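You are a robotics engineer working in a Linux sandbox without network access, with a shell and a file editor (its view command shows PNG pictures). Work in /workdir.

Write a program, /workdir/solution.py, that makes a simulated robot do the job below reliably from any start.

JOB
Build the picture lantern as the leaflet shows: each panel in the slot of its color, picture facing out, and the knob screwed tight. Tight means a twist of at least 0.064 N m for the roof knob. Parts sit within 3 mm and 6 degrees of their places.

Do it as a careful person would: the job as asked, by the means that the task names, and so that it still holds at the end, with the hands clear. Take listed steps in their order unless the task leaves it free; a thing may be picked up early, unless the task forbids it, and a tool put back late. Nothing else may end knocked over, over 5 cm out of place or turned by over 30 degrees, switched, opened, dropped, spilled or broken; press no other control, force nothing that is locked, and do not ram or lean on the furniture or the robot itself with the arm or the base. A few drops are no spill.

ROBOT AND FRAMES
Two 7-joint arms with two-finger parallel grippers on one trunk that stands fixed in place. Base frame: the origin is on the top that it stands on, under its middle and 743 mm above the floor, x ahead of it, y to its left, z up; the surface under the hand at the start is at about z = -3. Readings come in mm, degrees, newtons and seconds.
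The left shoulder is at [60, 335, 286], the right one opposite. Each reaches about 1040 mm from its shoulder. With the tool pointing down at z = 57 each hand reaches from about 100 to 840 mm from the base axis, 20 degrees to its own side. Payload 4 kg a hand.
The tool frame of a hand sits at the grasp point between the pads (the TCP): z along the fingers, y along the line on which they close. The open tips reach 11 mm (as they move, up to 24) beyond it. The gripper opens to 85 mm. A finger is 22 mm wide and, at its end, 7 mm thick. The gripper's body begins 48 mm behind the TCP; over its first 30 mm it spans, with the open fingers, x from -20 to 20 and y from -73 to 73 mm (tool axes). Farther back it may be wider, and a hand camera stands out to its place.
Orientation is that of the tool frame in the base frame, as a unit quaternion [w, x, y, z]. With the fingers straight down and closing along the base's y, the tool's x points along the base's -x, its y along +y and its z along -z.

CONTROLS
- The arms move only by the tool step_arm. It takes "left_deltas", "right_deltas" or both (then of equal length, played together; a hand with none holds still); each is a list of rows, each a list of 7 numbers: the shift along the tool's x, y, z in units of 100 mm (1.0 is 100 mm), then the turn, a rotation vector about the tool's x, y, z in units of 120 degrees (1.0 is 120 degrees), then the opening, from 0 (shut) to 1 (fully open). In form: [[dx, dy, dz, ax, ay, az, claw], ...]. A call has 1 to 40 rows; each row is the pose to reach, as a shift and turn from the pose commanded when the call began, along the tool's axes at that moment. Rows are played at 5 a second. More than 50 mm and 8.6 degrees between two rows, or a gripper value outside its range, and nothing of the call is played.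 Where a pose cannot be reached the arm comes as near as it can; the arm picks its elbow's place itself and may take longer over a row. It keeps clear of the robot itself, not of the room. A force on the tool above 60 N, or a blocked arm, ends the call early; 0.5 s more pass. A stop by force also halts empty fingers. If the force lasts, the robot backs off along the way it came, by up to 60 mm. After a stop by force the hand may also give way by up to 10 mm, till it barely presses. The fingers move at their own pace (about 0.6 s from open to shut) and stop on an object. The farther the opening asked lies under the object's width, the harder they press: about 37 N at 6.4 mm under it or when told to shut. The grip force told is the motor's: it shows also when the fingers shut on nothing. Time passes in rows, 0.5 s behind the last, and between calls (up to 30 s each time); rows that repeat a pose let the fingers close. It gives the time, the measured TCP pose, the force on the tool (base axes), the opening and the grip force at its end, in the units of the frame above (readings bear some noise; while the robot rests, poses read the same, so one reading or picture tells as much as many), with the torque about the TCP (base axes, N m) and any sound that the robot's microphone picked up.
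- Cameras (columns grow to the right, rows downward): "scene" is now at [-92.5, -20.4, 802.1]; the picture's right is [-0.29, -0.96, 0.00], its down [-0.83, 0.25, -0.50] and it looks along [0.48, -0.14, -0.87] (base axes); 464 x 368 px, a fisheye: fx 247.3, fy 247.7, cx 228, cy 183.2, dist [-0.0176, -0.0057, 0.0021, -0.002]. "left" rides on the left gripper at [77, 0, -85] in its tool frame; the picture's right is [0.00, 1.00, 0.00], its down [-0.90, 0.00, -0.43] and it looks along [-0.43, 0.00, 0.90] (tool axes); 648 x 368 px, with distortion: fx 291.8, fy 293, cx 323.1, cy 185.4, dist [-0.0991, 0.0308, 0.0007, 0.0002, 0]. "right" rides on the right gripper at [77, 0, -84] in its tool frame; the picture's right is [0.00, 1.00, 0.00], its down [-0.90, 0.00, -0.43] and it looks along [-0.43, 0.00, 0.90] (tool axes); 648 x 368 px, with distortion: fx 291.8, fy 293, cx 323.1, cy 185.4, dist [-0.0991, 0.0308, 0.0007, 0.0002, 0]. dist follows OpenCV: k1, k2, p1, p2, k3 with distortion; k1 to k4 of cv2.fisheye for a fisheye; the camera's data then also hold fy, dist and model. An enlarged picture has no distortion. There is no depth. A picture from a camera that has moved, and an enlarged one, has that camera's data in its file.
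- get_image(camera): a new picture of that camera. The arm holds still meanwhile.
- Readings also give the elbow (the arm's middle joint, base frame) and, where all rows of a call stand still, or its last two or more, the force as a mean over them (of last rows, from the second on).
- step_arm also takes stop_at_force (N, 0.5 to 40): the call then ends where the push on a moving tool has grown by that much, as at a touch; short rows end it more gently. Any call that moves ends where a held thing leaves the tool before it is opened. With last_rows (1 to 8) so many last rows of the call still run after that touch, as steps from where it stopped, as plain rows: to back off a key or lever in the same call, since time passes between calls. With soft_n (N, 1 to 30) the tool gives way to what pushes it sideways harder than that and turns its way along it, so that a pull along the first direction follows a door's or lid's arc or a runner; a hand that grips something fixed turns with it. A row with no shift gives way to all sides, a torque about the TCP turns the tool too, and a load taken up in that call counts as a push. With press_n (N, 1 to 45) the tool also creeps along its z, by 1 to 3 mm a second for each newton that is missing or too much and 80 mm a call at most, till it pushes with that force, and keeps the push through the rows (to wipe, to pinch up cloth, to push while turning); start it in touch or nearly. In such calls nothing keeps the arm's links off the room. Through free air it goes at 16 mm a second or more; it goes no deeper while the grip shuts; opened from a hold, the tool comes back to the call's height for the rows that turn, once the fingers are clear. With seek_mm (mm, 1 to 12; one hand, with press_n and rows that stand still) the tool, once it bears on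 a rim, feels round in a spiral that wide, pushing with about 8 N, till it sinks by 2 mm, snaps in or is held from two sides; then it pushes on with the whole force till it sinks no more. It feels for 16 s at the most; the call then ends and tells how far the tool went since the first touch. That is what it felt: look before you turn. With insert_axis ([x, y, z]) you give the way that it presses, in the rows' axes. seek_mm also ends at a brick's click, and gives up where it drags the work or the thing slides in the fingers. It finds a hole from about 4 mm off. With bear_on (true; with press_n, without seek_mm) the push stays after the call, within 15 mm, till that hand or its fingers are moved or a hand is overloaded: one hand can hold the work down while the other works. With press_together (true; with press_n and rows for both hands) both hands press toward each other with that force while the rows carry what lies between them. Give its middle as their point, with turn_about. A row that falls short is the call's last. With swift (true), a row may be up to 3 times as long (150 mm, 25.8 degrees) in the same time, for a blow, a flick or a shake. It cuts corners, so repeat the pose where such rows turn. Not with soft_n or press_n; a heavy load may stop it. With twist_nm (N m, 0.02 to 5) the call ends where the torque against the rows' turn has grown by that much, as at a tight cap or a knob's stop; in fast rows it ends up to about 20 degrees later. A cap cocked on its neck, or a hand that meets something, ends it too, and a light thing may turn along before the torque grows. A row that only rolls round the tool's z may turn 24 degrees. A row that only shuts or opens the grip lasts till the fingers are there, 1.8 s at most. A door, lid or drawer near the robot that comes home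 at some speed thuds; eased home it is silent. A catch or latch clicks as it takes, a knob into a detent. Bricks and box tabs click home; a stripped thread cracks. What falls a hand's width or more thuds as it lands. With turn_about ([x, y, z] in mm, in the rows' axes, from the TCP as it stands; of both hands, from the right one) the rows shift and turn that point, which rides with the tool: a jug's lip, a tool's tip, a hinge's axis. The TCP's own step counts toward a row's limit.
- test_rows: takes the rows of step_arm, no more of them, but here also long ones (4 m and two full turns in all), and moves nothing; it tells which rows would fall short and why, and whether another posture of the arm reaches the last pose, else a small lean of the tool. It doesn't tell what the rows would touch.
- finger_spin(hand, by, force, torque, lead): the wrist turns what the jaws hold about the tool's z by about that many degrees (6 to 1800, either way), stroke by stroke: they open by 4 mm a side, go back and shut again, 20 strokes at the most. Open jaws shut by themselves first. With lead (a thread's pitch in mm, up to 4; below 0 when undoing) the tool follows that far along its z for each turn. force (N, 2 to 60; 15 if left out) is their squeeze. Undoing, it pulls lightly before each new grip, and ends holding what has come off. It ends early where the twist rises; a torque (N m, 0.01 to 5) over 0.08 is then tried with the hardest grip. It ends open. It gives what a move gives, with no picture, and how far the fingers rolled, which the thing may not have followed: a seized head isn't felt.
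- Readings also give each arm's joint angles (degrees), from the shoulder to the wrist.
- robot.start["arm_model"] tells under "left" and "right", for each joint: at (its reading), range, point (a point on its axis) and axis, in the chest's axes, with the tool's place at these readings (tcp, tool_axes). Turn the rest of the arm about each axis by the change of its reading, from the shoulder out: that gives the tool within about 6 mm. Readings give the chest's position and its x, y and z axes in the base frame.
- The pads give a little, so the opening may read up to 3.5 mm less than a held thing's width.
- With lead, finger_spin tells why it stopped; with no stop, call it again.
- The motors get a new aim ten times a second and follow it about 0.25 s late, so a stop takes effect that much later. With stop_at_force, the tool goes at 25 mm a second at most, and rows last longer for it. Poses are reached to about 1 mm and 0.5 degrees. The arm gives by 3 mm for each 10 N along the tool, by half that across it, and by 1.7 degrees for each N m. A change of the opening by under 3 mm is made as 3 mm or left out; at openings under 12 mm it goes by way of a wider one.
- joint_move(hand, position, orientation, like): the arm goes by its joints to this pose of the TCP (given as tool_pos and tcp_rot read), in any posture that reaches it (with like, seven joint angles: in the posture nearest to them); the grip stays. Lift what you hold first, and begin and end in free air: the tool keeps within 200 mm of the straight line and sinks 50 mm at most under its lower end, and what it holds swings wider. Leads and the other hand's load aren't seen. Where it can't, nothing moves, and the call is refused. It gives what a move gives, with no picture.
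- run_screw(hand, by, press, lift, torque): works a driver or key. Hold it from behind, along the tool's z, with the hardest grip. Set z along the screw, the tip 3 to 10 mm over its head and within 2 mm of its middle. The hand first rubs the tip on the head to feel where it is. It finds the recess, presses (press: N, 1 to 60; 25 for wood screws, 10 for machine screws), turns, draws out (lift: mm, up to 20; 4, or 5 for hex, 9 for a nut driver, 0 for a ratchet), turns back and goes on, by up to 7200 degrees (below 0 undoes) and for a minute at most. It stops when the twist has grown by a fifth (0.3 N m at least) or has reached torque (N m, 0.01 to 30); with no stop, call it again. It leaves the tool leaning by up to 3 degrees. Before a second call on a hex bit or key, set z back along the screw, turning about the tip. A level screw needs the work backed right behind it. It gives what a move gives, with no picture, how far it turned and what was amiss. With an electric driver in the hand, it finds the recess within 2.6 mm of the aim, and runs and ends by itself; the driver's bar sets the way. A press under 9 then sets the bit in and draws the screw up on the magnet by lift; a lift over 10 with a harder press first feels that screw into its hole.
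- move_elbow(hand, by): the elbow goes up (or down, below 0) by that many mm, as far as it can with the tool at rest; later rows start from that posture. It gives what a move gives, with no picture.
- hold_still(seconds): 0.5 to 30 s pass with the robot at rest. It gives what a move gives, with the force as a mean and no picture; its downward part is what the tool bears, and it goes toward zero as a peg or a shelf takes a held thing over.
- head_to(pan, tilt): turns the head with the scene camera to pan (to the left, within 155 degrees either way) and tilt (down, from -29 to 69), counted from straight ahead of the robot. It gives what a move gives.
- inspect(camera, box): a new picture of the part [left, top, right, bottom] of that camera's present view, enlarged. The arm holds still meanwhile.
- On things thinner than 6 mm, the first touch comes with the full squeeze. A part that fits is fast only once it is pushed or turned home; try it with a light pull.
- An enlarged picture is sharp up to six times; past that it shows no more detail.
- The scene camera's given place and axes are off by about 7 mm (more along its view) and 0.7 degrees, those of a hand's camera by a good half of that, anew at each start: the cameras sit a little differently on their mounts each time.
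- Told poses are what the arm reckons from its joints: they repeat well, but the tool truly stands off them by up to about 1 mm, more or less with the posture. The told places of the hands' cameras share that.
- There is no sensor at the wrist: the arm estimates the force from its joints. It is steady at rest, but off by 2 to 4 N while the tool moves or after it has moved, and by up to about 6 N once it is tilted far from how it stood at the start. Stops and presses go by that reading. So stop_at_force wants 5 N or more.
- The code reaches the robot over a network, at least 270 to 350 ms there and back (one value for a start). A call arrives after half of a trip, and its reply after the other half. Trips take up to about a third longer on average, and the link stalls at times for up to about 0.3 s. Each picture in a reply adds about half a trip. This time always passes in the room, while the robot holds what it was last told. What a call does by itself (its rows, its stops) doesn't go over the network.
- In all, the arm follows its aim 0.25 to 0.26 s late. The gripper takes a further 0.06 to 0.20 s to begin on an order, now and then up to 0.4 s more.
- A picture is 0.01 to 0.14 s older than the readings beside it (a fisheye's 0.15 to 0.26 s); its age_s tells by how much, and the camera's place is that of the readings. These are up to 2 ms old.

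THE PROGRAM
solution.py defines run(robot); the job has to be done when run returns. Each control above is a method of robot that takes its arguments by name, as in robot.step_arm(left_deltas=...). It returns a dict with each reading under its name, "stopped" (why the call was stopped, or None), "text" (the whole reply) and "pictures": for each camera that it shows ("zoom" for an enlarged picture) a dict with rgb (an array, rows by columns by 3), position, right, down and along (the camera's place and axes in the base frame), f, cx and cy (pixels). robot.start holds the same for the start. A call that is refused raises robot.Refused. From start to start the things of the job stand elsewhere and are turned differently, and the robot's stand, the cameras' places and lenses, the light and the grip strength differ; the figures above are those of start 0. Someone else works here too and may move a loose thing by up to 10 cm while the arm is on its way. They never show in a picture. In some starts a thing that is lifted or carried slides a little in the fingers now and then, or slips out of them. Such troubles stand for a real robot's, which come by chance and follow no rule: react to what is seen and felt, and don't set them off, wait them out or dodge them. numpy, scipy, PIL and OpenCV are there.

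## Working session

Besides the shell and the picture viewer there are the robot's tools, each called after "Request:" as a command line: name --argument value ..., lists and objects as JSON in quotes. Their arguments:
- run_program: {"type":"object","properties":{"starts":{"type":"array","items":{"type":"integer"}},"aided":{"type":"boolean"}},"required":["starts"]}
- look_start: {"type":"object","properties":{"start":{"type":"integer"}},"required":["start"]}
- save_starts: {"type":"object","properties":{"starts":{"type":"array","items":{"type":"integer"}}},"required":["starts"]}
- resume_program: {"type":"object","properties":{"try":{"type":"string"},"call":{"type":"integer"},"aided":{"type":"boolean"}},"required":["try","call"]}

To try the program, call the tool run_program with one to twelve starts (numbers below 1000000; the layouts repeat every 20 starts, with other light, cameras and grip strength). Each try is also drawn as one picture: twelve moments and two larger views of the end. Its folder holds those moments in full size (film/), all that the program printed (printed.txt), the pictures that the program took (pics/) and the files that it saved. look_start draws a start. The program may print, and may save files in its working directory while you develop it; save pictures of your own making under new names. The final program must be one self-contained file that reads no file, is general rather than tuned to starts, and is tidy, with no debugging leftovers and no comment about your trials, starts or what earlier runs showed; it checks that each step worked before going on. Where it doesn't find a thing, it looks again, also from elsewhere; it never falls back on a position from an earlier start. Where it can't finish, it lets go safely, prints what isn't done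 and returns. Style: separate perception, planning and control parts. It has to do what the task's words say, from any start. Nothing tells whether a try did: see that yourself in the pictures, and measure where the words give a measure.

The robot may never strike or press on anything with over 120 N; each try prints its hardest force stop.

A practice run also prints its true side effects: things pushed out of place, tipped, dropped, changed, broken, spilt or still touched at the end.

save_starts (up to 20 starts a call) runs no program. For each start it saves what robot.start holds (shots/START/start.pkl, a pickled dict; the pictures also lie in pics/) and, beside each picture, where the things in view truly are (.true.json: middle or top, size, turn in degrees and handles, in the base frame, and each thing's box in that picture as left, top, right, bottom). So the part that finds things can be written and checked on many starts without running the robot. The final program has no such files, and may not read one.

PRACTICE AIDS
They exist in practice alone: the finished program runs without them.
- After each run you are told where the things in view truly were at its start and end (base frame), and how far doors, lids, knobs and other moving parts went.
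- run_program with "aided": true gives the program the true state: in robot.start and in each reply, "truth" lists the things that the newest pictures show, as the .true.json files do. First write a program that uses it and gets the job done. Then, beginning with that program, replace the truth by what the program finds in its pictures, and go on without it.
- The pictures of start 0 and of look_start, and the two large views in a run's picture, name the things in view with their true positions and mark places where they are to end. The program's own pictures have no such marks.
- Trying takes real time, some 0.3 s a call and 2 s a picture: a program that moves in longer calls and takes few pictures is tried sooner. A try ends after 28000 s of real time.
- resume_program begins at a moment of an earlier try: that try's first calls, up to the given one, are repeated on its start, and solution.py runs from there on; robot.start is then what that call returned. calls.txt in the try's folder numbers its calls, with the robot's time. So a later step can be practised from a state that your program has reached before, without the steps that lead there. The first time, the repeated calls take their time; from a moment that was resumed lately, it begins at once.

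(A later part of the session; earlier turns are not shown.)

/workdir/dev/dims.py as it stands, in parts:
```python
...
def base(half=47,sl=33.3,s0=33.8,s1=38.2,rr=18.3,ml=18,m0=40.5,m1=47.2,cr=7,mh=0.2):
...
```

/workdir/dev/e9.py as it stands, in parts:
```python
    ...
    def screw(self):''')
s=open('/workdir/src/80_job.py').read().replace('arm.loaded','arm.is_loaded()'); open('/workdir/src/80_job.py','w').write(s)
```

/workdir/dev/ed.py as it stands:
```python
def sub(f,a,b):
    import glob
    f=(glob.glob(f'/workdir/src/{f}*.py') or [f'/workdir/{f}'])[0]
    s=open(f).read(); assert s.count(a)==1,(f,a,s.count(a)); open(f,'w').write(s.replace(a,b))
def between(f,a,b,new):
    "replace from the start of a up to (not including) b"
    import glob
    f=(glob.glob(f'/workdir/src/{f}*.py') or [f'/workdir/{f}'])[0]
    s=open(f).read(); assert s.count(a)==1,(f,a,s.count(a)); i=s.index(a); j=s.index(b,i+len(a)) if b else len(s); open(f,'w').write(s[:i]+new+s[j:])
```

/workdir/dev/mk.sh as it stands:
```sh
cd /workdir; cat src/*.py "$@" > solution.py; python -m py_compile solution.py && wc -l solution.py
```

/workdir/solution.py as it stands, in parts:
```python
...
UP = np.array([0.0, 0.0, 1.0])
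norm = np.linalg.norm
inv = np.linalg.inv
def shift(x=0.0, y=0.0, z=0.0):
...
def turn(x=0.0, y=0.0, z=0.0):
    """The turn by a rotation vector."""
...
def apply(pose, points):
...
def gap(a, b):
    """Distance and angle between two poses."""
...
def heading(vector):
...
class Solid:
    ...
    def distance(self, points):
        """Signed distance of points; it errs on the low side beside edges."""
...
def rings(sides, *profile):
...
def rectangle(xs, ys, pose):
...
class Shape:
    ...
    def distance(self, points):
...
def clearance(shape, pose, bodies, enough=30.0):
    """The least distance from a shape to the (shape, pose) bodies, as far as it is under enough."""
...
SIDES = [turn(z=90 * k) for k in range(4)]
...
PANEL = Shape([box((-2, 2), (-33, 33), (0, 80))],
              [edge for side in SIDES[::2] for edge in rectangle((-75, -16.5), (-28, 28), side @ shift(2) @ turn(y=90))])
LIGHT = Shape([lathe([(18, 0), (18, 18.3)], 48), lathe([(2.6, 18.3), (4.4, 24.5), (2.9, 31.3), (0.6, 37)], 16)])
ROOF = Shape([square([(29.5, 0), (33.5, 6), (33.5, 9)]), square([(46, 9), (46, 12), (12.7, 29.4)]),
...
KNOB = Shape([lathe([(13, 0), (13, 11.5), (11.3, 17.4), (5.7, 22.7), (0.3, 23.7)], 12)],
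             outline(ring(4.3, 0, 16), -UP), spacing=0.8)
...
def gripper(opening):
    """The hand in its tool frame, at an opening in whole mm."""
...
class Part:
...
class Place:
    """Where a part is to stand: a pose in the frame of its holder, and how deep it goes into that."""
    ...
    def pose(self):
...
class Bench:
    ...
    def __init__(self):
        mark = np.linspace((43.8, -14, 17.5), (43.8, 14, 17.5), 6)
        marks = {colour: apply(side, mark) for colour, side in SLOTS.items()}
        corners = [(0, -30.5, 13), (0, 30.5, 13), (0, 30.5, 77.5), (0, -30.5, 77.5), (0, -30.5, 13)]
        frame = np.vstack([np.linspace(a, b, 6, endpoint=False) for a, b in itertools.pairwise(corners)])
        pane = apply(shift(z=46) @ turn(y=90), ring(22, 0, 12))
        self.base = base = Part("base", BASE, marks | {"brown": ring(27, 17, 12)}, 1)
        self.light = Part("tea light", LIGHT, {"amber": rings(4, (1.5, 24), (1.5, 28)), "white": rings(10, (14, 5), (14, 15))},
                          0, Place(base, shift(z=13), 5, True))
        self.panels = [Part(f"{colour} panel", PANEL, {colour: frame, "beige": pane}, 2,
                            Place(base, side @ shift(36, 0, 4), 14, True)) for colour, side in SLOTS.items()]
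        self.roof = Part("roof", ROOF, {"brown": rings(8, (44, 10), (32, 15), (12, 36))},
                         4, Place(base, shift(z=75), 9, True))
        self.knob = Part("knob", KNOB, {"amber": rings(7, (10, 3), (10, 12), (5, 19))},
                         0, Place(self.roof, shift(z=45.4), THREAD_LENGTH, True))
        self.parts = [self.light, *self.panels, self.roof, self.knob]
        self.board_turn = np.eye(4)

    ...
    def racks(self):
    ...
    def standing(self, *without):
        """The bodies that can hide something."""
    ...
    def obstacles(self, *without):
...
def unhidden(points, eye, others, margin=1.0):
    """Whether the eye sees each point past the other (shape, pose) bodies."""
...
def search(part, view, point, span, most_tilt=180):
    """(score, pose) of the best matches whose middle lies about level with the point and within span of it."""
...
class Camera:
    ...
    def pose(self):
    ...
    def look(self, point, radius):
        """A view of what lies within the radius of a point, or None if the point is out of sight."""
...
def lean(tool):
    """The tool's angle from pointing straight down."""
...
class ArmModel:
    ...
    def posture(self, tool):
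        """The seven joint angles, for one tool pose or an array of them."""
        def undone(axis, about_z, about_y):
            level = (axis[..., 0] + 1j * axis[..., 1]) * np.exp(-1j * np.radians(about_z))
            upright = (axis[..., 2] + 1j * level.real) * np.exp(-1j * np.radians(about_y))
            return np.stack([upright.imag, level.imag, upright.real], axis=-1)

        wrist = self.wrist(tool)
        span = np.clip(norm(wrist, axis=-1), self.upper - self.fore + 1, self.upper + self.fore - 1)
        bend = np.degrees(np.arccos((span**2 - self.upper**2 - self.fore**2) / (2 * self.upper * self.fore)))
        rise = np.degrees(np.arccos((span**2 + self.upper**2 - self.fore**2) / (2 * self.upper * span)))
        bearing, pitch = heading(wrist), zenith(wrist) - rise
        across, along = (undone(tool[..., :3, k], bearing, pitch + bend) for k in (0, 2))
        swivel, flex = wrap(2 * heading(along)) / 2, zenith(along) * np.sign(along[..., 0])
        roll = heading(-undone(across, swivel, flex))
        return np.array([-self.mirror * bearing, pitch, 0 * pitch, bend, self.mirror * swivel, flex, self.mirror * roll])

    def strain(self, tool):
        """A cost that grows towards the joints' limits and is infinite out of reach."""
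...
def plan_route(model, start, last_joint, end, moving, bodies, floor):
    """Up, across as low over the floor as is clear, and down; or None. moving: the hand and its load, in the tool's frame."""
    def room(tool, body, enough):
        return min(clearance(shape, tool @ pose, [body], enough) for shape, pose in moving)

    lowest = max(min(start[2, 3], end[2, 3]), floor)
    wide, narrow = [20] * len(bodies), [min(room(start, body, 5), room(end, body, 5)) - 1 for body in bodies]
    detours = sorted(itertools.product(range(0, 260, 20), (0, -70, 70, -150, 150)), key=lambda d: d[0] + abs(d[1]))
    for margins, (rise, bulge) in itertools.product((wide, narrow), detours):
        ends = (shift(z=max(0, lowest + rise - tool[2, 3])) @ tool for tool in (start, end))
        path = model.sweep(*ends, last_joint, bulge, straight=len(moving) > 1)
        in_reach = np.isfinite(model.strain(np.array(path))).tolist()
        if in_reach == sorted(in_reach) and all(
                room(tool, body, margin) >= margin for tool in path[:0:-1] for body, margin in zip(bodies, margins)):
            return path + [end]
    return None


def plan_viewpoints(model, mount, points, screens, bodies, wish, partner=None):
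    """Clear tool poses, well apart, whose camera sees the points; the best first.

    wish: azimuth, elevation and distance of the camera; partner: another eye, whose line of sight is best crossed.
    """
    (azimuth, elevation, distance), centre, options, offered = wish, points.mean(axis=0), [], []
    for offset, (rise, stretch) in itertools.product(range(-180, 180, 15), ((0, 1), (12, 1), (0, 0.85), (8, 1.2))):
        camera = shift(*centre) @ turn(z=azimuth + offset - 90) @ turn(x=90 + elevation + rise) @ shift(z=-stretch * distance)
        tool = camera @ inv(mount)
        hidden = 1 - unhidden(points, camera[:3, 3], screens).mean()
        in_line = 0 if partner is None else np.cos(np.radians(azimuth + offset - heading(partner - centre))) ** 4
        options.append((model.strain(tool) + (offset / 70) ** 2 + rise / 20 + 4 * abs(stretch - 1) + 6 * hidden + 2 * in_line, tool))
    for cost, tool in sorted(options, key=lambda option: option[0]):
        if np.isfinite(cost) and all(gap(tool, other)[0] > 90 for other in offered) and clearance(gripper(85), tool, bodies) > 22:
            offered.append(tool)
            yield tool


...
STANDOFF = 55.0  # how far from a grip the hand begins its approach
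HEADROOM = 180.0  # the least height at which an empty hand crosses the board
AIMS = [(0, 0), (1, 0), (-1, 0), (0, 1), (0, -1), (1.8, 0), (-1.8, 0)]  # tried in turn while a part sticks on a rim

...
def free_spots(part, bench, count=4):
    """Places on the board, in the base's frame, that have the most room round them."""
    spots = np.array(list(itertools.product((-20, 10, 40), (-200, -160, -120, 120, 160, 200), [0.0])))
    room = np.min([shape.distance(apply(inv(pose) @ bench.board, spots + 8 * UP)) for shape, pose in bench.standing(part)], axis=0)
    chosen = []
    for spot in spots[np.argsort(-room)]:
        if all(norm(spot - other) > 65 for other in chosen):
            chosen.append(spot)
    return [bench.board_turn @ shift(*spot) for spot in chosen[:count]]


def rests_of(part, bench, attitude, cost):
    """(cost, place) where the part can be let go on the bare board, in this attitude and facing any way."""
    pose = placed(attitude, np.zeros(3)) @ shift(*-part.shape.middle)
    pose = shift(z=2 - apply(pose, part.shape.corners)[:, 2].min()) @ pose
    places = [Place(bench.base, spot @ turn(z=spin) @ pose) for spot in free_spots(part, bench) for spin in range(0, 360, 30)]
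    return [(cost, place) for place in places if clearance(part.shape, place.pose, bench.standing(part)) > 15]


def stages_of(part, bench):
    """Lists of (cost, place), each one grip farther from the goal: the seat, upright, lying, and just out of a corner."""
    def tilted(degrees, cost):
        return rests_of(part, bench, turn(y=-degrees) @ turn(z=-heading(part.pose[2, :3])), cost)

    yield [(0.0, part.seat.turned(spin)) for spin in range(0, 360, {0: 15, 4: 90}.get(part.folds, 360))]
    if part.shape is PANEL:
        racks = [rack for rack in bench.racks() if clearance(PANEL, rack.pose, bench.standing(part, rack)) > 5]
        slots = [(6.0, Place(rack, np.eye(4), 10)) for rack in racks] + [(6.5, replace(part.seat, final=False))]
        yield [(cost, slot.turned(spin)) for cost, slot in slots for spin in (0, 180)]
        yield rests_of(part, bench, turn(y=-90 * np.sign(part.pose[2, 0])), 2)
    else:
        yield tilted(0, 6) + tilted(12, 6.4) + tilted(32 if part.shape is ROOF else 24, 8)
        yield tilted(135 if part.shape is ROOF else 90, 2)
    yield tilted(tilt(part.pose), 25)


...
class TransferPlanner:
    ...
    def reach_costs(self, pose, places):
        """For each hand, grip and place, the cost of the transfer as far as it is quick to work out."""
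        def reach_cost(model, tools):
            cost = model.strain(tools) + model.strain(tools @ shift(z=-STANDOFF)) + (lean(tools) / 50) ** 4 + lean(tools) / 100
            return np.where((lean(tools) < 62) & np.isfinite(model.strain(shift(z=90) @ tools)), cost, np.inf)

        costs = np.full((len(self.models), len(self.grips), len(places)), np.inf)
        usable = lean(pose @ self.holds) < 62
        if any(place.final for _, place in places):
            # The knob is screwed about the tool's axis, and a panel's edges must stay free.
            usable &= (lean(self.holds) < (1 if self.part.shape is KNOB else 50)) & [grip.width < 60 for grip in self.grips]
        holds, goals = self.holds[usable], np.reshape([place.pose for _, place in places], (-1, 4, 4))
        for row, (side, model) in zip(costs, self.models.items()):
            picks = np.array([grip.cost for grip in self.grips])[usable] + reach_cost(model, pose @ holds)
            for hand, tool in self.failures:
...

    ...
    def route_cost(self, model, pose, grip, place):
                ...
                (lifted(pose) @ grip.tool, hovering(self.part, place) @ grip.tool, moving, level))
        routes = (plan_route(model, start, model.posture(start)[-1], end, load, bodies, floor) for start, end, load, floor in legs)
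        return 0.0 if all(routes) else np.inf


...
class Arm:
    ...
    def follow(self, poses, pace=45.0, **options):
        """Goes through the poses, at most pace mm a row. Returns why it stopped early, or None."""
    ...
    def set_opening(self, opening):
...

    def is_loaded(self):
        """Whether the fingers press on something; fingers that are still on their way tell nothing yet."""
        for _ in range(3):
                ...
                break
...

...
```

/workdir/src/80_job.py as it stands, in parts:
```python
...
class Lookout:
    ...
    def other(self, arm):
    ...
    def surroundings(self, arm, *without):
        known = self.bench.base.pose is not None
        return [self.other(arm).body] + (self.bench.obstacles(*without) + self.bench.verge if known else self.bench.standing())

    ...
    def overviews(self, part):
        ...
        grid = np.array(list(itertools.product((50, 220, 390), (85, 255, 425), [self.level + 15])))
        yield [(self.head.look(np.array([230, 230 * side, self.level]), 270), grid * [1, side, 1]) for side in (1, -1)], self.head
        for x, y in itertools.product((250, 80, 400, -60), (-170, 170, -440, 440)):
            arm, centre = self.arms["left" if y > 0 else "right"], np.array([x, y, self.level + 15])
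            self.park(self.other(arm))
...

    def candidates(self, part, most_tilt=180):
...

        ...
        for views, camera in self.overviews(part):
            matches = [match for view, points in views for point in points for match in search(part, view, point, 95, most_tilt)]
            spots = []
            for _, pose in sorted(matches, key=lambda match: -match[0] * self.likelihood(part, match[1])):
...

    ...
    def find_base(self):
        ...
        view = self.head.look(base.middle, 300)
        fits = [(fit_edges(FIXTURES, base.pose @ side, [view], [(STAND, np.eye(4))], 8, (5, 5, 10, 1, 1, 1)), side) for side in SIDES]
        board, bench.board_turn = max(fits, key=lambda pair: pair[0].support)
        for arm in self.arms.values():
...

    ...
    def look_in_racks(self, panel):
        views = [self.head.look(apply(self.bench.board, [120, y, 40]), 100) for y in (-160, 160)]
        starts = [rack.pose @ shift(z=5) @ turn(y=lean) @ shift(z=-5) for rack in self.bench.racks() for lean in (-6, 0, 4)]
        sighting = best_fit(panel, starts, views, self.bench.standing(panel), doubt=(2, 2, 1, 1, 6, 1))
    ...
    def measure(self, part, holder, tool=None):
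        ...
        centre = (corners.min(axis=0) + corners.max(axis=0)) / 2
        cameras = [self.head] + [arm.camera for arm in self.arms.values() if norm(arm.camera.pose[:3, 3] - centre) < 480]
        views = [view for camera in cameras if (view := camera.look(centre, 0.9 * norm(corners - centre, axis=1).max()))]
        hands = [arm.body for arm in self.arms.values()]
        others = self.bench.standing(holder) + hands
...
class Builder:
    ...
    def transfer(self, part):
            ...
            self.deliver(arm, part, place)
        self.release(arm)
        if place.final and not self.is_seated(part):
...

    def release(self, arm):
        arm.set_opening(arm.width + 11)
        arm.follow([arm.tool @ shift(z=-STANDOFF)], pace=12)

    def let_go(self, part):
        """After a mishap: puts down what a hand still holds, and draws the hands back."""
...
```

```bash
cd /workdir/dev; cat > e12.py <<'E'
from ed import *
sub('20','''              [edge for side in SIDES[::2] for edge in rectangle((-75, -16.5), (-28, 28), side @ shift(2) @ turn(y=90))])''',
'''              [edge for side in SIDES[::2]
               for edge in rectangle((-75, -16.5), (-28, 28), side @ shift(2) @ turn(y=90))])''')
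sub('25','''        self.light = Part("tea light", LIGHT, {"amber": rings(4, (1.5, 24), (1.5, 28)), "white": rings(10, (14, 5), (14, 15))},
                          0, Place(base, shift(z=13), 5, True))''',
'''        flame, cup = rings(4, (1.5, 24), (1.5, 28)), rings(10, (14, 5), (14, 15))
        self.light = Part("tea light", LIGHT, {"amber": flame, "white": cup}, 0, Place(base, shift(z=13), 5, True))''')
sub('60','''        return np.array([-self.mirror * bearing, pitch, 0 * pitch, bend, self.mirror * swivel, flex, self.mirror * roll])''',
'''        sign = self.mirror
        return np.array([-sign * bearing, pitch, 0 * pitch, bend, sign * swivel, flex, sign * roll])''')
sub('60','''and down; or None. moving: the hand and its load, in the tool's frame."""''','''and down; or None.

    moving: the hand and its load, in the tool's frame.
    """''')
between('60','''        camera = shift(*centre) @ turn(z=azimuth + offset - 90)''','''            offered.append(tool)''','''        attitude = turn(z=azimuth + offset - 90) @ turn(x=90 + elevation + rise)
        camera = shift(*centre) @ attitude @ shift(z=-stretch * distance)
        tool = camera @ inv(mount)
        unwished = (offset / 70) ** 2 + rise / 20 + 4 * abs(stretch - 1)
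        hidden = 1 - unhidden(points, camera[:3, 3], screens).mean()
        in_line = 0 if partner is None else np.cos(np.radians(azimuth + offset - heading(partner - centre))) ** 4
        options.append((model.strain(tool) + unwished + 6 * hidden + 2 * in_line, tool))
    for cost, tool in sorted(options, key=lambda option: option[0]):
        apart = all(gap(tool, other)[0] > 90 for other in offered)
        if np.isfinite(cost) and apart and clearance(gripper(85), tool, bodies) > 22:
''')
sub('65','''    room = np.min([shape.distance(apply(inv(pose) @ bench.board, spots + 8 * UP)) for shape, pose in bench.standing(part)], axis=0)''',
'''    points = apply(bench.board, spots + 8 * UP)
    room = np.min([shape.distance(apply(inv(pose), points)) for shape, pose in bench.standing(part)], axis=0)''')
sub('65','''@ pose) for spot in free_spots(part, bench) for spin''','''@ pose)
              for spot in free_spots(part, bench) for spin''')
sub('65','each one grip farther from the goal: the seat, upright, lying, and just out of a corner.','each one grip farther from the goal: seated, upright, lying, and just freed.')
sub('65','''            cost = model.strain(tools) + model.strain(tools @ shift(z=-STANDOFF)) + (lean(tools) / 50) ** 4 + lean(tools) / 100
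            return np.where((lean(tools) < 62) &''','''            slant = lean(tools)
            cost = model.strain(tools) + model.strain(tools @ shift(z=-STANDOFF)) + (slant / 50) ** 4 + slant / 100
            return np.where((slant < MOST_LEAN) &''')
sub('65','usable = lean(pose @ self.holds) < 62','usable = lean(pose @ self.holds) < MOST_LEAN')
sub('65','''AIMS = [''','''MOST_LEAN = 62.0  # of a gripping hand, from straight down
AIMS = [''')
sub('65','''            usable &= (lean(self.holds) < (1 if self.part.shape is KNOB else 50)) & [grip.width < 60 for grip in self.grips]''',
'''            usable &= lean(self.holds) < (1 if self.part.shape is KNOB else 50)
            usable &= [grip.width < 60 for grip in self.grips]''')
sub('65','''end, load, bodies, floor) for start, end, load, floor in legs)''','''end, load, bodies, floor)
                  for start, end, load, floor in legs)''')
sub('80','''        known = self.bench.base.pose is not None
        return [self.other(arm).body] + (self.bench.obstacles(*without) + self.bench.verge if known else self.bench.standing())''',
'''        bench = self.bench
        bodies = bench.standing() if bench.base.pose is None else bench.obstacles(*without) + bench.verge
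        return [self.other(arm).body] + bodies''')
sub('80','''        yield [(self.head.look(np.array([230, 230 * side, self.level]), 270), grid * [1, side, 1]) for side in (1, -1)], self.head
''','''        yield [(self.head.look(np.array([230, 230 * side, self.level]), 270), grid * [1, side, 1])
               for side in (1, -1)], self.head
''')
sub('80','''for point in points for match in search(part, view, point, 95, most_tilt)]''','''for point in points
                       for match in search(part, view, point, 95, most_tilt)]''')
sub('80','''(5, 5, 10, 1, 1, 1)), side) for side in SIDES]''','''(5, 5, 10, 1, 1, 1)), side)
                for side in SIDES]''')
sub('80','''@ turn(y=lean) @ shift(z=-5) for rack in self.bench.racks() for lean in (-6, 0, 4)]''','''@ turn(y=degrees) @ shift(z=-5)
                  for rack in self.bench.racks() for degrees in (-6, 0, 4)]''')
sub('80','''        cameras = [self.head] + [arm.camera for arm in self.arms.values() if norm(arm.camera.pose[:3, 3] - centre) < 480]
        views = [view for camera in cameras if (view := camera.look(centre, 0.9 * norm(corners - centre, axis=1).max()))]
''','''        radius = 0.9 * norm(corners - centre, axis=1).max()
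        near = [arm.camera for arm in self.arms.values() if norm(arm.camera.pose[:3, 3] - centre) < 480]
        views = [view for camera in [self.head, *near] if (view := camera.look(centre, radius))]
''')
# releasing and backing off belong to the arm
between('80','    def release(self, arm):','    def let_go(','')
s=open('/workdir/src/80_job.py').read().replace('self.release(arm)','arm.release()').replace('arm.follow([arm.tool @ shift(z=-STANDOFF)], pace=12)','arm.back_off()'); open('/workdir/src/80_job.py','w').write(s)
sub('70','''    def is_loaded(self):''','''    def back_off(self):
        self.follow([self.tool @ shift(z=-STANDOFF)], pace=12)

    def release(self):
        self.set_opening(self.width + 11)
        self.back_off()

    def is_loaded(self):''')
E
python3 e12.py; cd ..; sh dev/mk.sh; awk 'length>120' solution.py | wc -l; grep -n "release\|back_off" solution.py; cat dev/t_plan.py | head -30
```

```text
1720 solution.py
0
1276:    def back_off(self):
1279:    def release(self):
1281:        self.back_off()
1585:        arm.release()
1693:                arm.release()
1695:                arm.back_off()
from drops import *
import drops
C=pickle.load(open('/workdir/dev/drops.pkl','rb'))
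def chain(seed):
    b,M=layout(seed%20); P,k=C[seed]
    for p,q in zip(b.parts,P): p.pose=q
    part=b.parts[k]; out=[]; t=time.time()
    loc=inv(b.board)@part.pose; desc=f"{seed} {part.name} at {apply(loc,part.shape.middle).round()} world {part.middle[:2].round()} up {loc[2,:3].round(2)}"
    for step in range(5):
        plan=TransferPlanner(part,b,M,grips_of(part)).plan()
        if plan is None: out.append('NOPLAN'); break
        m=M[plan.side]; g=plan.grip; bodies=b.obstacles(part)+b.verge
        if plan_route(m,m.parked,25,part.pose@g.tool@shift(z=-STANDOFF),[(gripper(85),np.eye(4))],b.obstacles()+b.verge,180) is None: out.append('NOWAYTHERE'); break
        st=lifted(part.pose)@g.tool
        r=plan_route(m,st,m.posture(st)[-1],hovering(part,plan.place)@g.tool,[(gripper(round(g.width)),np.eye(4)),(part.shape,inv(g.tool))],bodies,0)
        if r is None: out.append('NOROUTE'); break
        out.append(f"{plan.side[0]}{g.width:.0f}>{'seat' if plan.place.final else plan.place.holder.name+str(round(plan.place.depth))}({len(r)},{lean(part.pose@g.tool):.0f},{lean(plan.place.pose@g.tool):.0f},v{min(clearance(gripper(round(g.opening)),q@g.tool,b.verge) for q in (part.pose,plan.place.pose)):.0f},c{plan.cost:.0f})")
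        if plan.place.final: break
        part.pose=plan.place.pose if plan.place.depth else settle(part.shape,plan.place.pose,b.ground)
    else: out.append('NOEND')
    return desc,out,time.time()-t
if __name__=='__main__':
    from multiprocessing import Pool
    ids=eval(sys.argv[1]); R=[]
    for d,o,t in Pool(2).imap(chain,ids):
        R.append((d,o,t)); pickle.dump(R,open('/workdir/dev/chains.pkl','wb'))
        if len(sys.argv)>2 or 'NO' in o[-1] or t>60: print(d,*o,f'{t:.0f}s',flush=True)
    print(len(R),'mean t',np.mean([r[2] for r in R]),np.bincount([len(r[1]) for r in R]))
```

```bash
cd /workdir/dev; python3 t_plan.py "range(8)" v | sed -E 's/ [0-9]+s$//' | grep -v "mean t" > a.txt; mv ../src ../src_new; cp -r src_031 ../src; python3 t_plan.py "range(8)" v | sed -E 's/ [0-9]+s$//' | grep -v "mean t" > b.txt; rm -r ../src; mv ../src_new ../src; wc -l a.txt; diff a.txt b.txt && echo same; head -3 drops.py | cut -c1-150; cd ..; sh dev/mk.sh; cp solution.py dev/final_a.py; md5sum solution.py
```

```text
8 a.txt
same
"""Random resting poses of dropped parts (quasi-static), for trying the planner offline."""
exec(open('/workdir/dev/dv.py').read())
def contacts(shape,pose,bodies):
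1720 solution.py
44ccb1410541e97fc940084955b7caf5  solution.py
```

Request:
run_program --starts '[60,61,62,63,64,65,66,67,69,77]'

```text
start 60: the program ran to its end; ended at 1029 s after 465 calls; force stops 0; side effects: none; picture: runs/032_start60/film.png
truly, at the start (base frame, mm): tulip panel middle [405.0, -151.0, 39.0], turned -91.0 degrees; sun panel middle [411.0, 164.0, 39.0], turned -91.0 degrees; leaf panel middle [409.0, 59.0, 39.0], turned -91.0 degrees; snowflake panel middle [403.0, -256.0, 39.0], turned -91.0 degrees; battery tea light middle [305.0, 162.0, 17.0], turned -108.0 degrees; lantern roof middle [206.0, -219.0, 24.0], turned -164.0 degrees; roof knob middle [311.0, -136.0, 11.0], turned -159.0 degrees; lantern leaflet middle [624.0, -12.0, 123.0], turned -95.0 degrees; lantern board middle [339.0, -45.0, 1.0], turned -91.0 degrees; yellow t-shirt middle [476.0, 390.0, 24.0], its own corners (two of the hem, then the upper outer ends) [[481.0, 324.0, -8.0], [477.0, 373.0, -8.0], [576.0, 422.0, -8.0], [402.0, 337.0, -8.0]], the middle of its top edge [490.0, 468.0, -8.0], 19% lying open; lantern base middle [289.0, -44.0, 8.0], turned -91.0 degrees; folded yellow t-shirt middle [477.0, -489.0, 30.0], turned -90.0 degrees; folded yellow t-shirt middle [488.0, -497.0, 9.0], turned -92.0 degrees; shirts board middle [476.0, -492.0, -5.0], turned -91.0 degrees
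truly, at the end (base frame, mm): tulip panel middle [253.0, -43.0, 43.0], turned -92.0 degrees; sun panel middle [288.0, -82.0, 42.0], turned -2.0 degrees; leaf panel middle [325.0, -45.0, 43.0], turned 89.0 degrees; snowflake panel middle [289.0, -8.0, 43.0], turned 179.0 degrees; battery tea light middle [289.0, -45.0, 30.0], turned -113.0 degrees; lantern roof middle [290.0, -44.0, 100.0], turned 178.0 degrees; roof knob middle [290.0, -44.0, 131.0], turned 163.0 degrees; folded yellow t-shirt middle [477.0, -489.0, 30.0], turned -90.0 degrees; yellow t-shirt middle [476.0, 390.0, 24.0], its own corners (two of the hem, then the upper outer ends) [[481.0, 324.0, -8.0], [477.0, 373.0, -8.0], [576.0, 422.0, -8.0], [402.0, 337.0, -8.0]], the middle of its top edge [490.0, 468.0, -8.0], 19% lying open; folded yellow t-shirt middle [488.0, -497.0, 9.0], turned -92.0 degrees; shirts board middle [476.0, -492.0, -5.0], turned -91.0 degrees
Trying again: the tea light has moved.

start 61: the program ran to its end; ended at 999 s after 430 calls; force stops 0; side effects: none; picture: runs/032_start61/film.png
truly, at the start (base frame, mm): tulip panel middle [360.0, -32.0, 40.0], turned -93.0 degrees; sun panel middle [377.0, 283.0, 40.0], turned -93.0 degrees; leaf panel middle [372.0, 178.0, 40.0], turned -93.0 degrees; snowflake panel middle [355.0, -137.0, 40.0], turned -93.0 degrees; battery tea light middle [245.0, 301.0, 18.0], turned 67.0 degrees; lantern roof middle [196.0, -56.0, 26.0], turned -149.0 degrees; roof knob middle [145.0, -202.0, 4.0], turned -42.0 degrees; yellow t-shirt middle [450.0, 506.0, 25.0], its own corners (two of the hem, then the upper outer ends) [[453.0, 440.0, -7.0], [451.0, 489.0, -7.0], [551.0, 534.0, -7.0], [374.0, 456.0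, -7.0]], the middle of its top edge [467.0, 584.0, -7.0], 19% lying open; lantern leaflet middle [571.0, 51.0, 124.0], turned -99.0 degrees; lantern board middle [298.0, 77.0, 2.0], turned -93.0 degrees; lantern base middle [248.0, 79.0, 9.0], turned -93.0 degrees; folded yellow t-shirt middle [420.0, -372.0, 31.0], turned -92.0 degrees; folded yellow t-shirt middle [430.0, -380.0, 10.0], turned -94.0 degrees; shirts board middle [419.0, -375.0, -4.0], turned -93.0 degrees
truly, at the end (base frame, mm): tulip panel middle [211.0, 82.0, 44.0], turned -94.0 degrees; sun panel middle [245.0, 43.0, 44.0], turned -4.0 degrees; leaf panel middle [285.0, 77.0, 44.0], turned 86.0 degrees; lantern roof middle [248.0, 80.0, 101.0], turned -94.0 degrees; roof knob middle [248.0, 80.0, 132.0], turned -138.0 degrees; yellow t-shirt middle [450.0, 506.0, 25.0], its own corners (two of the hem, then the upper outer ends) [[453.0, 440.0, -7.0], [451.0, 489.0, -7.0], [551.0, 534.0, -7.0], [374.0, 456.0, -7.0]], the middle of its top edge [467.0, 584.0, -7.0], 19% lying open; folded yellow t-shirt middle [420.0, -372.0, 31.0], turned -92.0 degrees; folded yellow t-shirt middle [430.0, -380.0, 10.0], turned -94.0 degrees; shirts board middle [419.0, -375.0, -4.0], turned -93.0 degrees

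start 62: the program ran to its end; ended at 994 s after 465 calls; force stops 0; side effects: none; picture: runs/032_start62/film.png
truly, at the start (base frame, mm): tulip panel middle [406.0, -70.0, 42.0], turned -87.0 degrees; sun panel middle [389.0, 244.0, 42.0], turned -87.0 degrees; leaf panel middle [394.0, 139.0, 42.0], turned -87.0 degrees; snowflake panel middle [412.0, -175.0, 42.0], turned -87.0 degrees; battery tea light middle [238.0, 146.0, 20.0], turned -141.0 degrees; lantern roof middle [251.0, -90.0, 28.0], turned 17.0 degrees; roof knob middle [317.0, -238.0, 14.0], turned 171.0 degrees; folded yellow t-shirt middle [503.0, -402.0, 33.0], turned -86.0 degrees; folded yellow t-shirt middle [514.0, -409.0, 12.0], turned -88.0 degrees; shirts board middle [502.0, -405.0, -2.0], turned -87.0 degrees; lantern leaflet middle [618.0, 126.0, 127.0], turned -90.0 degrees; lantern board middle [332.0, 31.0, 4.0], turned -87.0 degrees; lantern base middle [282.0, 28.0, 11.0], turned -87.0 degrees; yellow t-shirt middle [437.0, 474.0, 27.0], its own corners (two of the hem, then the upper outer ends) [[447.0, 409.0, -5.0], [440.0, 457.0, -5.0], [534.0, 514.0, -5.0], [367.0, 416.0, -5.0]], the middle of its top edge [446.0, 553.0, -4.0], 19% lying open
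truly, at the end (base frame, mm): tulip panel middle [246.0, 27.0, 46.0], turned -87.0 degrees; sun panel middle [284.0, -8.0, 46.0], turned 3.0 degrees; leaf panel middle [318.0, 30.0, 46.0], turned 93.0 degrees; snowflake panel middle [280.0, 64.0, 46.0], turned -177.0 degrees; lantern roof middle [282.0, 29.0, 103.0], turned 93.0 degrees; roof knob middle [282.0, 29.0, 134.0], turned 137.0 degrees; yellow t-shirt middle [437.0, 474.0, 27.0], its own corners (two of the hem, then the upper outer ends) [[447.0, 409.0, -5.0], [440.0, 457.0, -5.0], [534.0, 514.0, -5.0], [367.0, 416.0, -5.0]], the middle of its top edge [446.0, 553.0, -4.0], 19% lying open; folded yellow t-shirt middle [503.0, -402.0, 33.0], turned -86.0 degrees; folded yellow t-shirt middle [514.0, -409.0, 12.0], turned -88.0 degrees; shirts board middle [502.0, -405.0, -2.0], turned -87.0 degrees
Trying again: the roof slipped out of the fingers.

start 63: the program ran to its end; ended at 964 s after 437 calls; force stops 0; side effects: none; picture: runs/032_start63/film.png
truly, at the start (base frame, mm): tulip panel middle [355.0, -26.0, 45.0], turned -97.0 degrees; sun panel middle [393.0, 287.0, 45.0], turned -97.0 degrees; leaf panel middle [380.0, 183.0, 45.0], turned -97.0 degrees; snowflake panel middle [342.0, -130.0, 45.0], turned -97.0 degrees; battery tea light middle [194.0, 285.0, 21.0], turned -150.0 degrees; lantern roof middle [259.0, -23.0, 32.0], turned -110.0 degrees; roof knob middle [158.0, -144.0, 17.0], turned 176.0 degrees; lantern board middle [300.0, 87.0, 7.0], turned -97.0 degrees; lantern base middle [250.0, 93.0, 14.0], turned -97.0 degrees; lantern leaflet middle [599.0, 125.0, 130.0], turned -100.0 degrees; yellow t-shirt middle [481.0, 505.0, 30.0], its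 own corners (two of the hem, then the upper outer ends) [[479.0, 439.0, -2.0], [480.0, 488.0, -2.0], [584.0, 527.0, -2.0], [402.0, 460.0, -2.0]], the middle of its top edge [503.0, 581.0, -1.0], 19% lying open; folded yellow t-shirt middle [392.0, -369.0, 36.0], turned -96.0 degrees; folded yellow t-shirt middle [402.0, -378.0, 15.0], turned -98.0 degrees; shirts board middle [390.0, -373.0, 1.0], turned -97.0 degrees
truly, at the end (base frame, mm): tulip panel middle [214.0, 98.0, 49.0], turned -98.0 degrees; sun panel middle [245.0, 56.0, 49.0], turned -8.0 degrees; leaf panel middle [287.0, 88.0, 49.0], turned 82.0 degrees; snowflake panel middle [255.0, 130.0, 49.0], turned 172.0 degrees; battery tea light middle [251.0, 93.0, 37.0], turned -110.0 degrees; lantern roof middle [250.0, 93.0, 107.0], turned -98.0 degrees; roof knob middle [250.0, 93.0, 137.0], turned 170.0 degrees; folded yellow t-shirt middle [392.0, -369.0, 36.0], turned -96.0 degrees; yellow t-shirt middle [481.0, 505.0, 30.0], its own corners (two of the hem, then the upper outer ends) [[479.0, 439.0, -2.0], [480.0, 488.0, -2.0], [584.0, 527.0, -2.0], [402.0, 460.0, -2.0]], the middle of its top edge [503.0, 581.0, -1.0], 19% lying open; folded yellow t-shirt middle [402.0, -378.0, 15.0], turned -98.0 degrees; shirts board middle [390.0, -373.0, 1.0], turned -97.0 degrees; lantern leaflet middle [599.0, 125.0, 130.0], turned -100.0 degrees

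start 64: the program ran to its end; ended at 985 s after 452 calls; force stops 0; side effects: none; picture: runs/032_start64/film.png
truly, at the start (base frame, mm): tulip panel middle [385.0, 37.0, 45.0], turned -84.0 degrees; sun panel middle [351.0, 350.0, 45.0], turned -84.0 degrees; leaf panel middle [362.0, 246.0, 45.0], turned -84.0 degrees; snowflake panel middle [397.0, -67.0, 45.0], turned -84.0 degrees; battery tea light middle [280.0, 415.0, 20.0], turned -131.0 degrees; lantern roof middle [230.0, 4.0, 31.0], turned 99.0 degrees; roof knob middle [203.0, -133.0, 13.0], turned -109.0 degrees; yellow t-shirt middle [386.0, 583.0, 30.0], its own corners (two of the hem, then the upper outer ends) [[400.0, 518.0, -2.0], [390.0, 566.0, -2.0], [482.0, 627.0, -2.0], [320.0, 521.0, -2.0]], the middle of its top edge [391.0, 662.0, -1.0], 19% lying open; lantern leaflet middle [574.0, 112.0, 130.0], turned -92.0 degrees; lantern board middle [306.0, 134.0, 7.0], turned -84.0 degrees; lantern base middle [257.0, 129.0, 14.0], turned -84.0 degrees; folded yellow t-shirt middle [500.0, -289.0, 36.0], turned -82.0 degrees; folded yellow t-shirt middle [512.0, -295.0, 15.0], turned -85.0 degrees
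truly, at the end (base frame, mm): tulip panel middle [219.0, 125.0, 49.0], turned -84.0 degrees; sun panel middle [260.0, 91.0, 49.0], turned 6.0 degrees; leaf panel middle [294.0, 132.0, 49.0], turned 96.0 degrees; lantern roof middle [256.0, 128.0, 106.0], turned 96.0 degrees; roof knob middle [256.0, 128.0, 137.0], turned -25.0 degrees; yellow t-shirt middle [386.0, 583.0, 30.0], its own corners (two of the hem, then the upper outer ends) [[400.0, 518.0, -2.0], [390.0, 566.0, -2.0], [482.0, 627.0, -2.0], [320.0, 521.0, -2.0]], the middle of its top edge [391.0, 662.0, -1.0], 19% lying open; folded yellow t-shirt middle [500.0, -289.0, 36.0], turned -82.0 degrees; folded yellow t-shirt middle [512.0, -295.0, 15.0], turned -85.0 degrees; shirts board middle [499.0, -292.0, 1.0], turned -84.0 degrees; lantern leaflet middle [574.0, 112.0, 130.0], turned -92.0 degrees

start 65: the program ran to its end; ended at 996 s after 444 calls; force stops 0; side effects: none; picture: runs/032_start65/film.png
truly, at the start (base frame, mm): tulip panel middle [355.0, -101.0, 38.0], turned -86.0 degrees; sun panel middle [331.0, 213.0, 38.0], turned -86.0 degrees; leaf panel middle [339.0, 108.0, 38.0], turned -86.0 degrees; snowflake panel middle [363.0, -206.0, 38.0], turned -86.0 degrees; battery tea light middle [192.0, 92.0, 17.0], turned 163.0 degrees; lantern roof middle [173.0, -167.0, 25.0], turned 175.0 degrees; lantern leaflet middle [536.0, -65.0, 123.0], turned -85.0 degrees; folded yellow t-shirt middle [459.0, -431.0, 29.0], turned -84.0 degrees; folded yellow t-shirt middle [470.0, -438.0, 8.0], turned -87.0 degrees; shirts board middle [458.0, -435.0, -6.0], turned -86.0 degrees; lantern board middle [279.0, -2.0, 0.0], turned -86.0 degrees; lantern base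 middle [229.0, -6.0, 7.0], turned -86.0 degrees; yellow t-shirt middle [374.0, 444.0, 24.0], its own corners (two of the hem, then the upper outer ends) [[385.0, 379.0, -8.0], [377.0, 427.0, -8.0], [470.0, 485.0, -9.0], [305.0, 384.0, -9.0]], the middle of its top edge [381.0, 523.0, -8.0], 19% lying open
truly, at the end (base frame, mm): tulip panel middle [192.0, -8.0, 42.0], turned -87.0 degrees; sun panel middle [231.0, -43.0, 42.0], turned 3.0 degrees; leaf panel middle [266.0, -4.0, 42.0], turned 93.0 degrees; snowflake panel middle [226.0, 31.0, 42.0], turned -177.0 degrees; lantern roof middle [230.0, -6.0, 100.0], turned -177.0 degrees; roof knob middle [230.0, -6.0, 131.0], turned -56.0 degrees; folded yellow t-shirt middle [459.0, -431.0, 29.0], turned -84.0 degrees; yellow t-shirt middle [374.0, 444.0, 24.0], its own corners (two of the hem, then the upper outer ends) [[385.0, 379.0, -8.0], [377.0, 427.0, -8.0], [470.0, 485.0, -9.0], [305.0, 384.0, -9.0]], the middle of its top edge [381.0, 523.0, -8.0], 19% lying open; folded yellow t-shirt middle [470.0, -438.0, 8.0], turned -87.0 degrees; shirts board middle [458.0, -435.0, -6.0], turned -86.0 degrees

start 66: the program ran to its end; ended at 960 s after 434 calls; force stops 0; side effects: none; picture: runs/032_start66/film.png
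truly, at the start (base frame, mm): tulip panel middle [363.0, -3.0, 43.0], turned -85.0 degrees; sun panel middle [334.0, 311.0, 43.0], turned -85.0 degrees; leaf panel middle [344.0, 207.0, 43.0], turned -85.0 degrees; snowflake panel middle [372.0, -107.0, 43.0], turned -85.0 degrees; battery tea light middle [229.0, 282.0, 22.0], turned -51.0 degrees; lantern roof middle [181.0, -28.0, 30.0], turned -165.0 degrees; roof knob middle [196.0, -141.0, 15.0], turned 17.0 degrees; yellow t-shirt middle [374.0, 543.0, 28.0], its own corners (two of the hem, then the upper outer ends) [[387.0, 478.0, -4.0], [378.0, 526.0, -4.0], [471.0, 585.0, -4.0], [307.0, 482.0, -4.0]], the middle of its top edge [380.0, 622.0, -3.0], 19% lying open; lantern leaflet middle [549.0, 116.0, 128.0], turned -85.0 degrees; folded yellow t-shirt middle [471.0, -331.0, 34.0], turned -84.0 degrees; folded yellow t-shirt middle [482.0, -337.0, 13.0], turned -86.0 degrees; lantern board middle [286.0, 96.0, 5.0], turned -85.0 degrees; shirts board middle [470.0, -334.0, -1.0], turned -85.0 degrees; lantern base middle [236.0, 91.0, 12.0], turned -85.0 degrees
truly, at the end (base frame, mm): tulip panel middle [200.0, 89.0, 47.0], turned -85.0 degrees; sun panel middle [239.0, 55.0, 47.0], turned 5.0 degrees; leaf panel middle [272.0, 95.0, 47.0], turned 95.0 degrees; lantern roof middle [237.0, 92.0, 105.0], turned -176.0 degrees; roof knob middle [237.0, 92.0, 135.0], turned 4.0 degrees; yellow t-shirt middle [374.0, 543.0, 28.0], its own corners (two of the hem, then the upper outer ends) [[387.0, 478.0, -4.0], [378.0, 526.0, -4.0], [471.0, 585.0, -4.0], [307.0, 482.0, -4.0]], the middle of its top edge [380.0, 622.0, -3.0], 19% lying open; folded yellow t-shirt middle [471.0, -331.0, 34.0],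 turned -84.0 degrees; folded yellow t-shirt middle [482.0, -337.0, 13.0], turned -86.0 degrees; shirts board middle [470.0, -334.0, -1.0], turned -85.0 degrees; lantern leaflet middle [549.0, 116.0, 128.0], turned -85.0 degrees

start 67: the program ran to its end; ended at 1510 s after 747 calls; force stops 0; side effects: none; picture: runs/032_start67/film.png
truly, at the start (base frame, mm): tulip panel middle [295.0, -87.0, 39.0], turned -85.0 degrees; sun panel middle [266.0, 227.0, 39.0], turned -85.0 degrees; leaf panel middle [275.0, 123.0, 39.0], turned -85.0 degrees; snowflake panel middle [304.0, -191.0, 39.0], turned -85.0 degrees; battery tea light middle [146.0, 237.0, 17.0], turned 53.0 degrees; lantern roof middle [104.0, -126.0, 25.0], turned 121.0 degrees; lantern leaflet middle [487.0, 41.0, 124.0], turned -90.0 degrees; folded yellow t-shirt middle [404.0, -415.0, 30.0], turned -83.0 degrees; folded yellow t-shirt middle [415.0, -421.0, 9.0], turned -86.0 degrees; shirts board middle [403.0, -418.0, -5.0], turned -85.0 degrees; lantern board middle [217.0, 12.0, 1.0], turned -85.0 degrees; lantern base middle [168.0, 7.0, 8.0], turned -85.0 degrees; yellow t-shirt middle [305.0, 459.0, 24.0], its own corners (two of the hem, then the upper outer ends) [[318.0, 394.0, -8.0], [309.0, 442.0, -8.0], [401.0, 502.0, -8.0], [238.0, 398.0, -8.0]], the middle of its top edge [311.0, 538.0, -7.0], 19% lying open
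truly, at the end (base frame, mm): tulip panel middle [131.0, 5.0, 43.0], turned -86.0 degrees; sun panel middle [170.0, -30.0, 43.0], turned 4.0 degrees; leaf panel middle [205.0, 10.0, 43.0], turned 94.0 degrees; snowflake panel middle [165.0, 44.0, 43.0], turned -176.0 degrees; battery tea light middle [168.0, 7.0, 30.0], turned 130.0 degrees; lantern roof middle [167.0, 7.0, 100.0], turned 94.0 degrees; roof knob middle [167.0, 7.0, 131.0], turned 4.0 degrees; folded yellow t-shirt middle [404.0, -415.0, 30.0], turned -83.0 degrees; yellow t-shirt middle [305.0, 459.0, 24.0], its own corners (two of the hem, then the upper outer ends) [[318.0, 394.0, -8.0], [309.0, 442.0, -8.0], [401.0, 502.0, -8.0], [238.0, 398.0, -8.0]], the middle of its top edge [311.0, 538.0, -7.0], 19% lying open; folded yellow t-shirt middle [415.0, -421.0, 9.0], turned -86.0 degrees; shirts board middle [403.0, -418.0, -5.0], turned -85.0 degrees
Trying again: the blue panel did not go in.
Trying again: the blue panel did not go in.

start 69: the program ran to its end; ended at 1242 s after 577 calls; force stops 0; side effects: none; picture: runs/032_start69/film.png
truly, at the start (base frame, mm): tulip panel middle [327.0, 44.0, 45.0], turned -95.0 degrees; sun panel middle [353.0, 358.0, 45.0], turned -95.0 degrees; leaf panel middle [345.0, 253.0, 45.0], turned -95.0 degrees; snowflake panel middle [318.0, -61.0, 45.0], turned -95.0 degrees; battery tea light middle [182.0, 276.0, 24.0], turned -132.0 degrees; lantern roof middle [14.0, 128.0, 24.0], turned -16.0 degrees; roof knob middle [186.0, -164.0, 9.0], turned 27.0 degrees; yellow t-shirt middle [433.0, 579.0, 31.0], its own corners (two of the hem, then the upper outer ends) [[434.0, 513.0, -1.0], [433.0, 562.0, -1.0],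 [535.0, 604.0, -2.0], [355.0, 531.0, -2.0]], the middle of its top edge [452.0, 656.0, -1.0], 19% lying open; lantern leaflet middle [540.0, 194.0, 130.0], turned -86.0 degrees; lantern board middle [268.0, 154.0, 7.0], turned -95.0 degrees; lantern base middle [218.0, 158.0, 14.0], turned -95.0 degrees; folded yellow t-shirt middle [377.0, -298.0, 36.0], turned -94.0 degrees; folded yellow t-shirt middle [387.0, -307.0, 15.0], turned -96.0 degrees
truly, at the end (base frame, mm): tulip panel middle [182.0, 162.0, 49.0], turned -96.0 degrees; sun panel middle [215.0, 121.0, 49.0], turned -6.0 degrees; leaf panel middle [256.0, 155.0, 49.0], turned 84.0 degrees; lantern roof middle [218.0, 158.0, 107.0], turned -6.0 degrees; roof knob middle [218.0, 158.0, 137.0], turned -21.0 degrees; yellow t-shirt middle [433.0, 579.0, 31.0], its own corners (two of the hem, then the upper outer ends) [[434.0, 513.0, -1.0], [433.0, 562.0, -1.0], [535.0, 604.0, -2.0], [355.0, 531.0, -2.0]], the middle of its top edge [452.0, 656.0, -1.0], 19% lying open; folded yellow t-shirt middle [377.0, -298.0, 36.0], turned -94.0 degrees; folded yellow t-shirt middle [387.0, -307.0, 15.0], turned -96.0 degrees; shirts board middle [376.0, -302.0, 1.0], turned -95.0 degrees; lantern leaflet middle [540.0, 194.0, 130.0], turned -86.0 degrees

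start 77: the program ran to its end; ended at 1064 s after 473 calls; force stops 0; side effects: none; picture: runs/032_start77/film.png
truly, at the start (base frame, mm): tulip panel middle [388.0, -123.0, 40.0], turned -86.0 degrees; sun panel middle [367.0, 191.0, 40.0], turned -86.0 degrees; leaf panel middle [374.0, 86.0, 40.0], turned -86.0 degrees; snowflake panel middle [396.0, -228.0, 40.0], turned -86.0 degrees; battery tea light middle [306.0, 263.0, 14.0], turned 136.0 degrees; lantern roof middle [246.0, -143.0, 26.0], turned 0.0 degrees; roof knob middle [146.0, -231.0, 4.0], turned 89.0 degrees; lantern leaflet middle [568.0, 85.0, 124.0], turned -89.0 degrees; yellow t-shirt middle [412.0, 422.0, 25.0], its own corners (two of the hem, then the upper outer ends) [[423.0, 357.0, -7.0], [415.0, 405.0, -7.0], [509.0, 462.0, -7.0], [343.0, 363.0, -7.0]], the middle of its top edge [420.0, 501.0, -7.0], 19% lying open; lantern board middle [313.0, -23.0, 2.0], turned -86.0 degrees; lantern base middle [264.0, -26.0, 9.0], turned -86.0 degrees; folded yellow t-shirt middle [489.0, -454.0, 31.0], turned -85.0 degrees; folded yellow t-shirt middle [501.0, -461.0, 10.0], turned -87.0 degrees; shirts board middle [488.0, -457.0, -4.0], turned -86.0 degrees
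truly, at the end (base frame, mm): tulip panel middle [226.0, -29.0, 44.0], turned -87.0 degrees; sun panel middle [265.0, -64.0, 44.0], turned 3.0 degrees; leaf panel middle [300.0, -25.0, 44.0], turned 93.0 degrees; battery tea light middle [263.0, -27.0, 31.0], turned 158.0 degrees; lantern roof middle [263.0, -27.0, 101.0], turned 3.0 degrees; roof knob middle [263.0, -27.0, 132.0], turned -13.0 degrees; yellow t-shirt middle [412.0, 422.0, 25.0], its own corners (two of the hem, then the upper outer ends) [[423.0, 357.0, -7.0], [415.0, 405.0, -7.0], [509.0, 462.0, -7.0], [343.0, 363.0, -7.0]], the middle of its top edge [420.0, 501.0, -7.0], 19% lying open; folded yellow t-shirt middle [489.0, -454.0, 31.0], turned -85.0 degrees; folded yellow t-shirt middle [501.0, -461.0, 10.0], turned -87.0 degrees; shirts board middle [488.0, -457.0, -4.0], turned -86.0 degrees
Trying again: joint_move was refused: it found no way there; nothing moved.
```

```bash
cd /workdir; grep -n -B4 -A4 "joint_move\|move_elbow" runs/032_start77/calls.txt | head -60 | cut -d- -f2- | tr '\n' ';'; sh dev/mk.sh dev/debug.py
```

```text
1 1.4 s head_to;2 1.8 s get_image;3:3 5.3 s move_elbow;4 11.5 s step_arm;5:5 13.0 s move_elbow;6 19.1 s step_arm;7 19.5 s inspect;8 20.0 s inspect;9 22.2 s inspect;-;12 24.6 s inspect;13 25.4 s inspect;14 31.2 s step_arm;15 31.6 s inspect;16:16 34.8 s move_elbow;17 37.5 s step_arm;18 37.8 s inspect;19 42.1 s step_arm;20 42.4 s inspect;21 46.7 s step_arm;22 47.0 s inspect;23 50.2 s step_arm;24 50.5 s inspect;25:25 52.9 s move_elbow;26 58.1 s step_arm;27 59.1 s step_arm;28 64.0 s step_arm;29 64.3 s inspect;-;32 72.0 s step_arm;33 72.4 s inspect;34 76.7 s step_arm;35 77.1 s inspect;36:36 79.0 s move_elbow;37 81.8 s step_arm;38 82.1 s inspect;39:39 84.1 s move_elbow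;40 89.0 s step_arm;41 90.0 s step_arm;42 90.3 s inspect;43 90.9 s inspect;-;66 121.3 s inspect;67 122.2 s inspect;68 123.0 s inspect;69 123.8 s inspect;70:70 125.2 s move_elbow;71 127.7 s step_arm;72 128.0 s inspect;73:73 130.2 s move_elbow;74 134.2 s step_arm;75 134.6 s inspect;76 144.8 s step_arm;77 145.1 s inspect;78 148.4 s step_arm;79 150.6 s step_arm;80 152.0 s step_arm;81 155.2 s step_arm;82:82 156.5 s move_elbow;83 160.7 s step_arm;1801 solution.py
```

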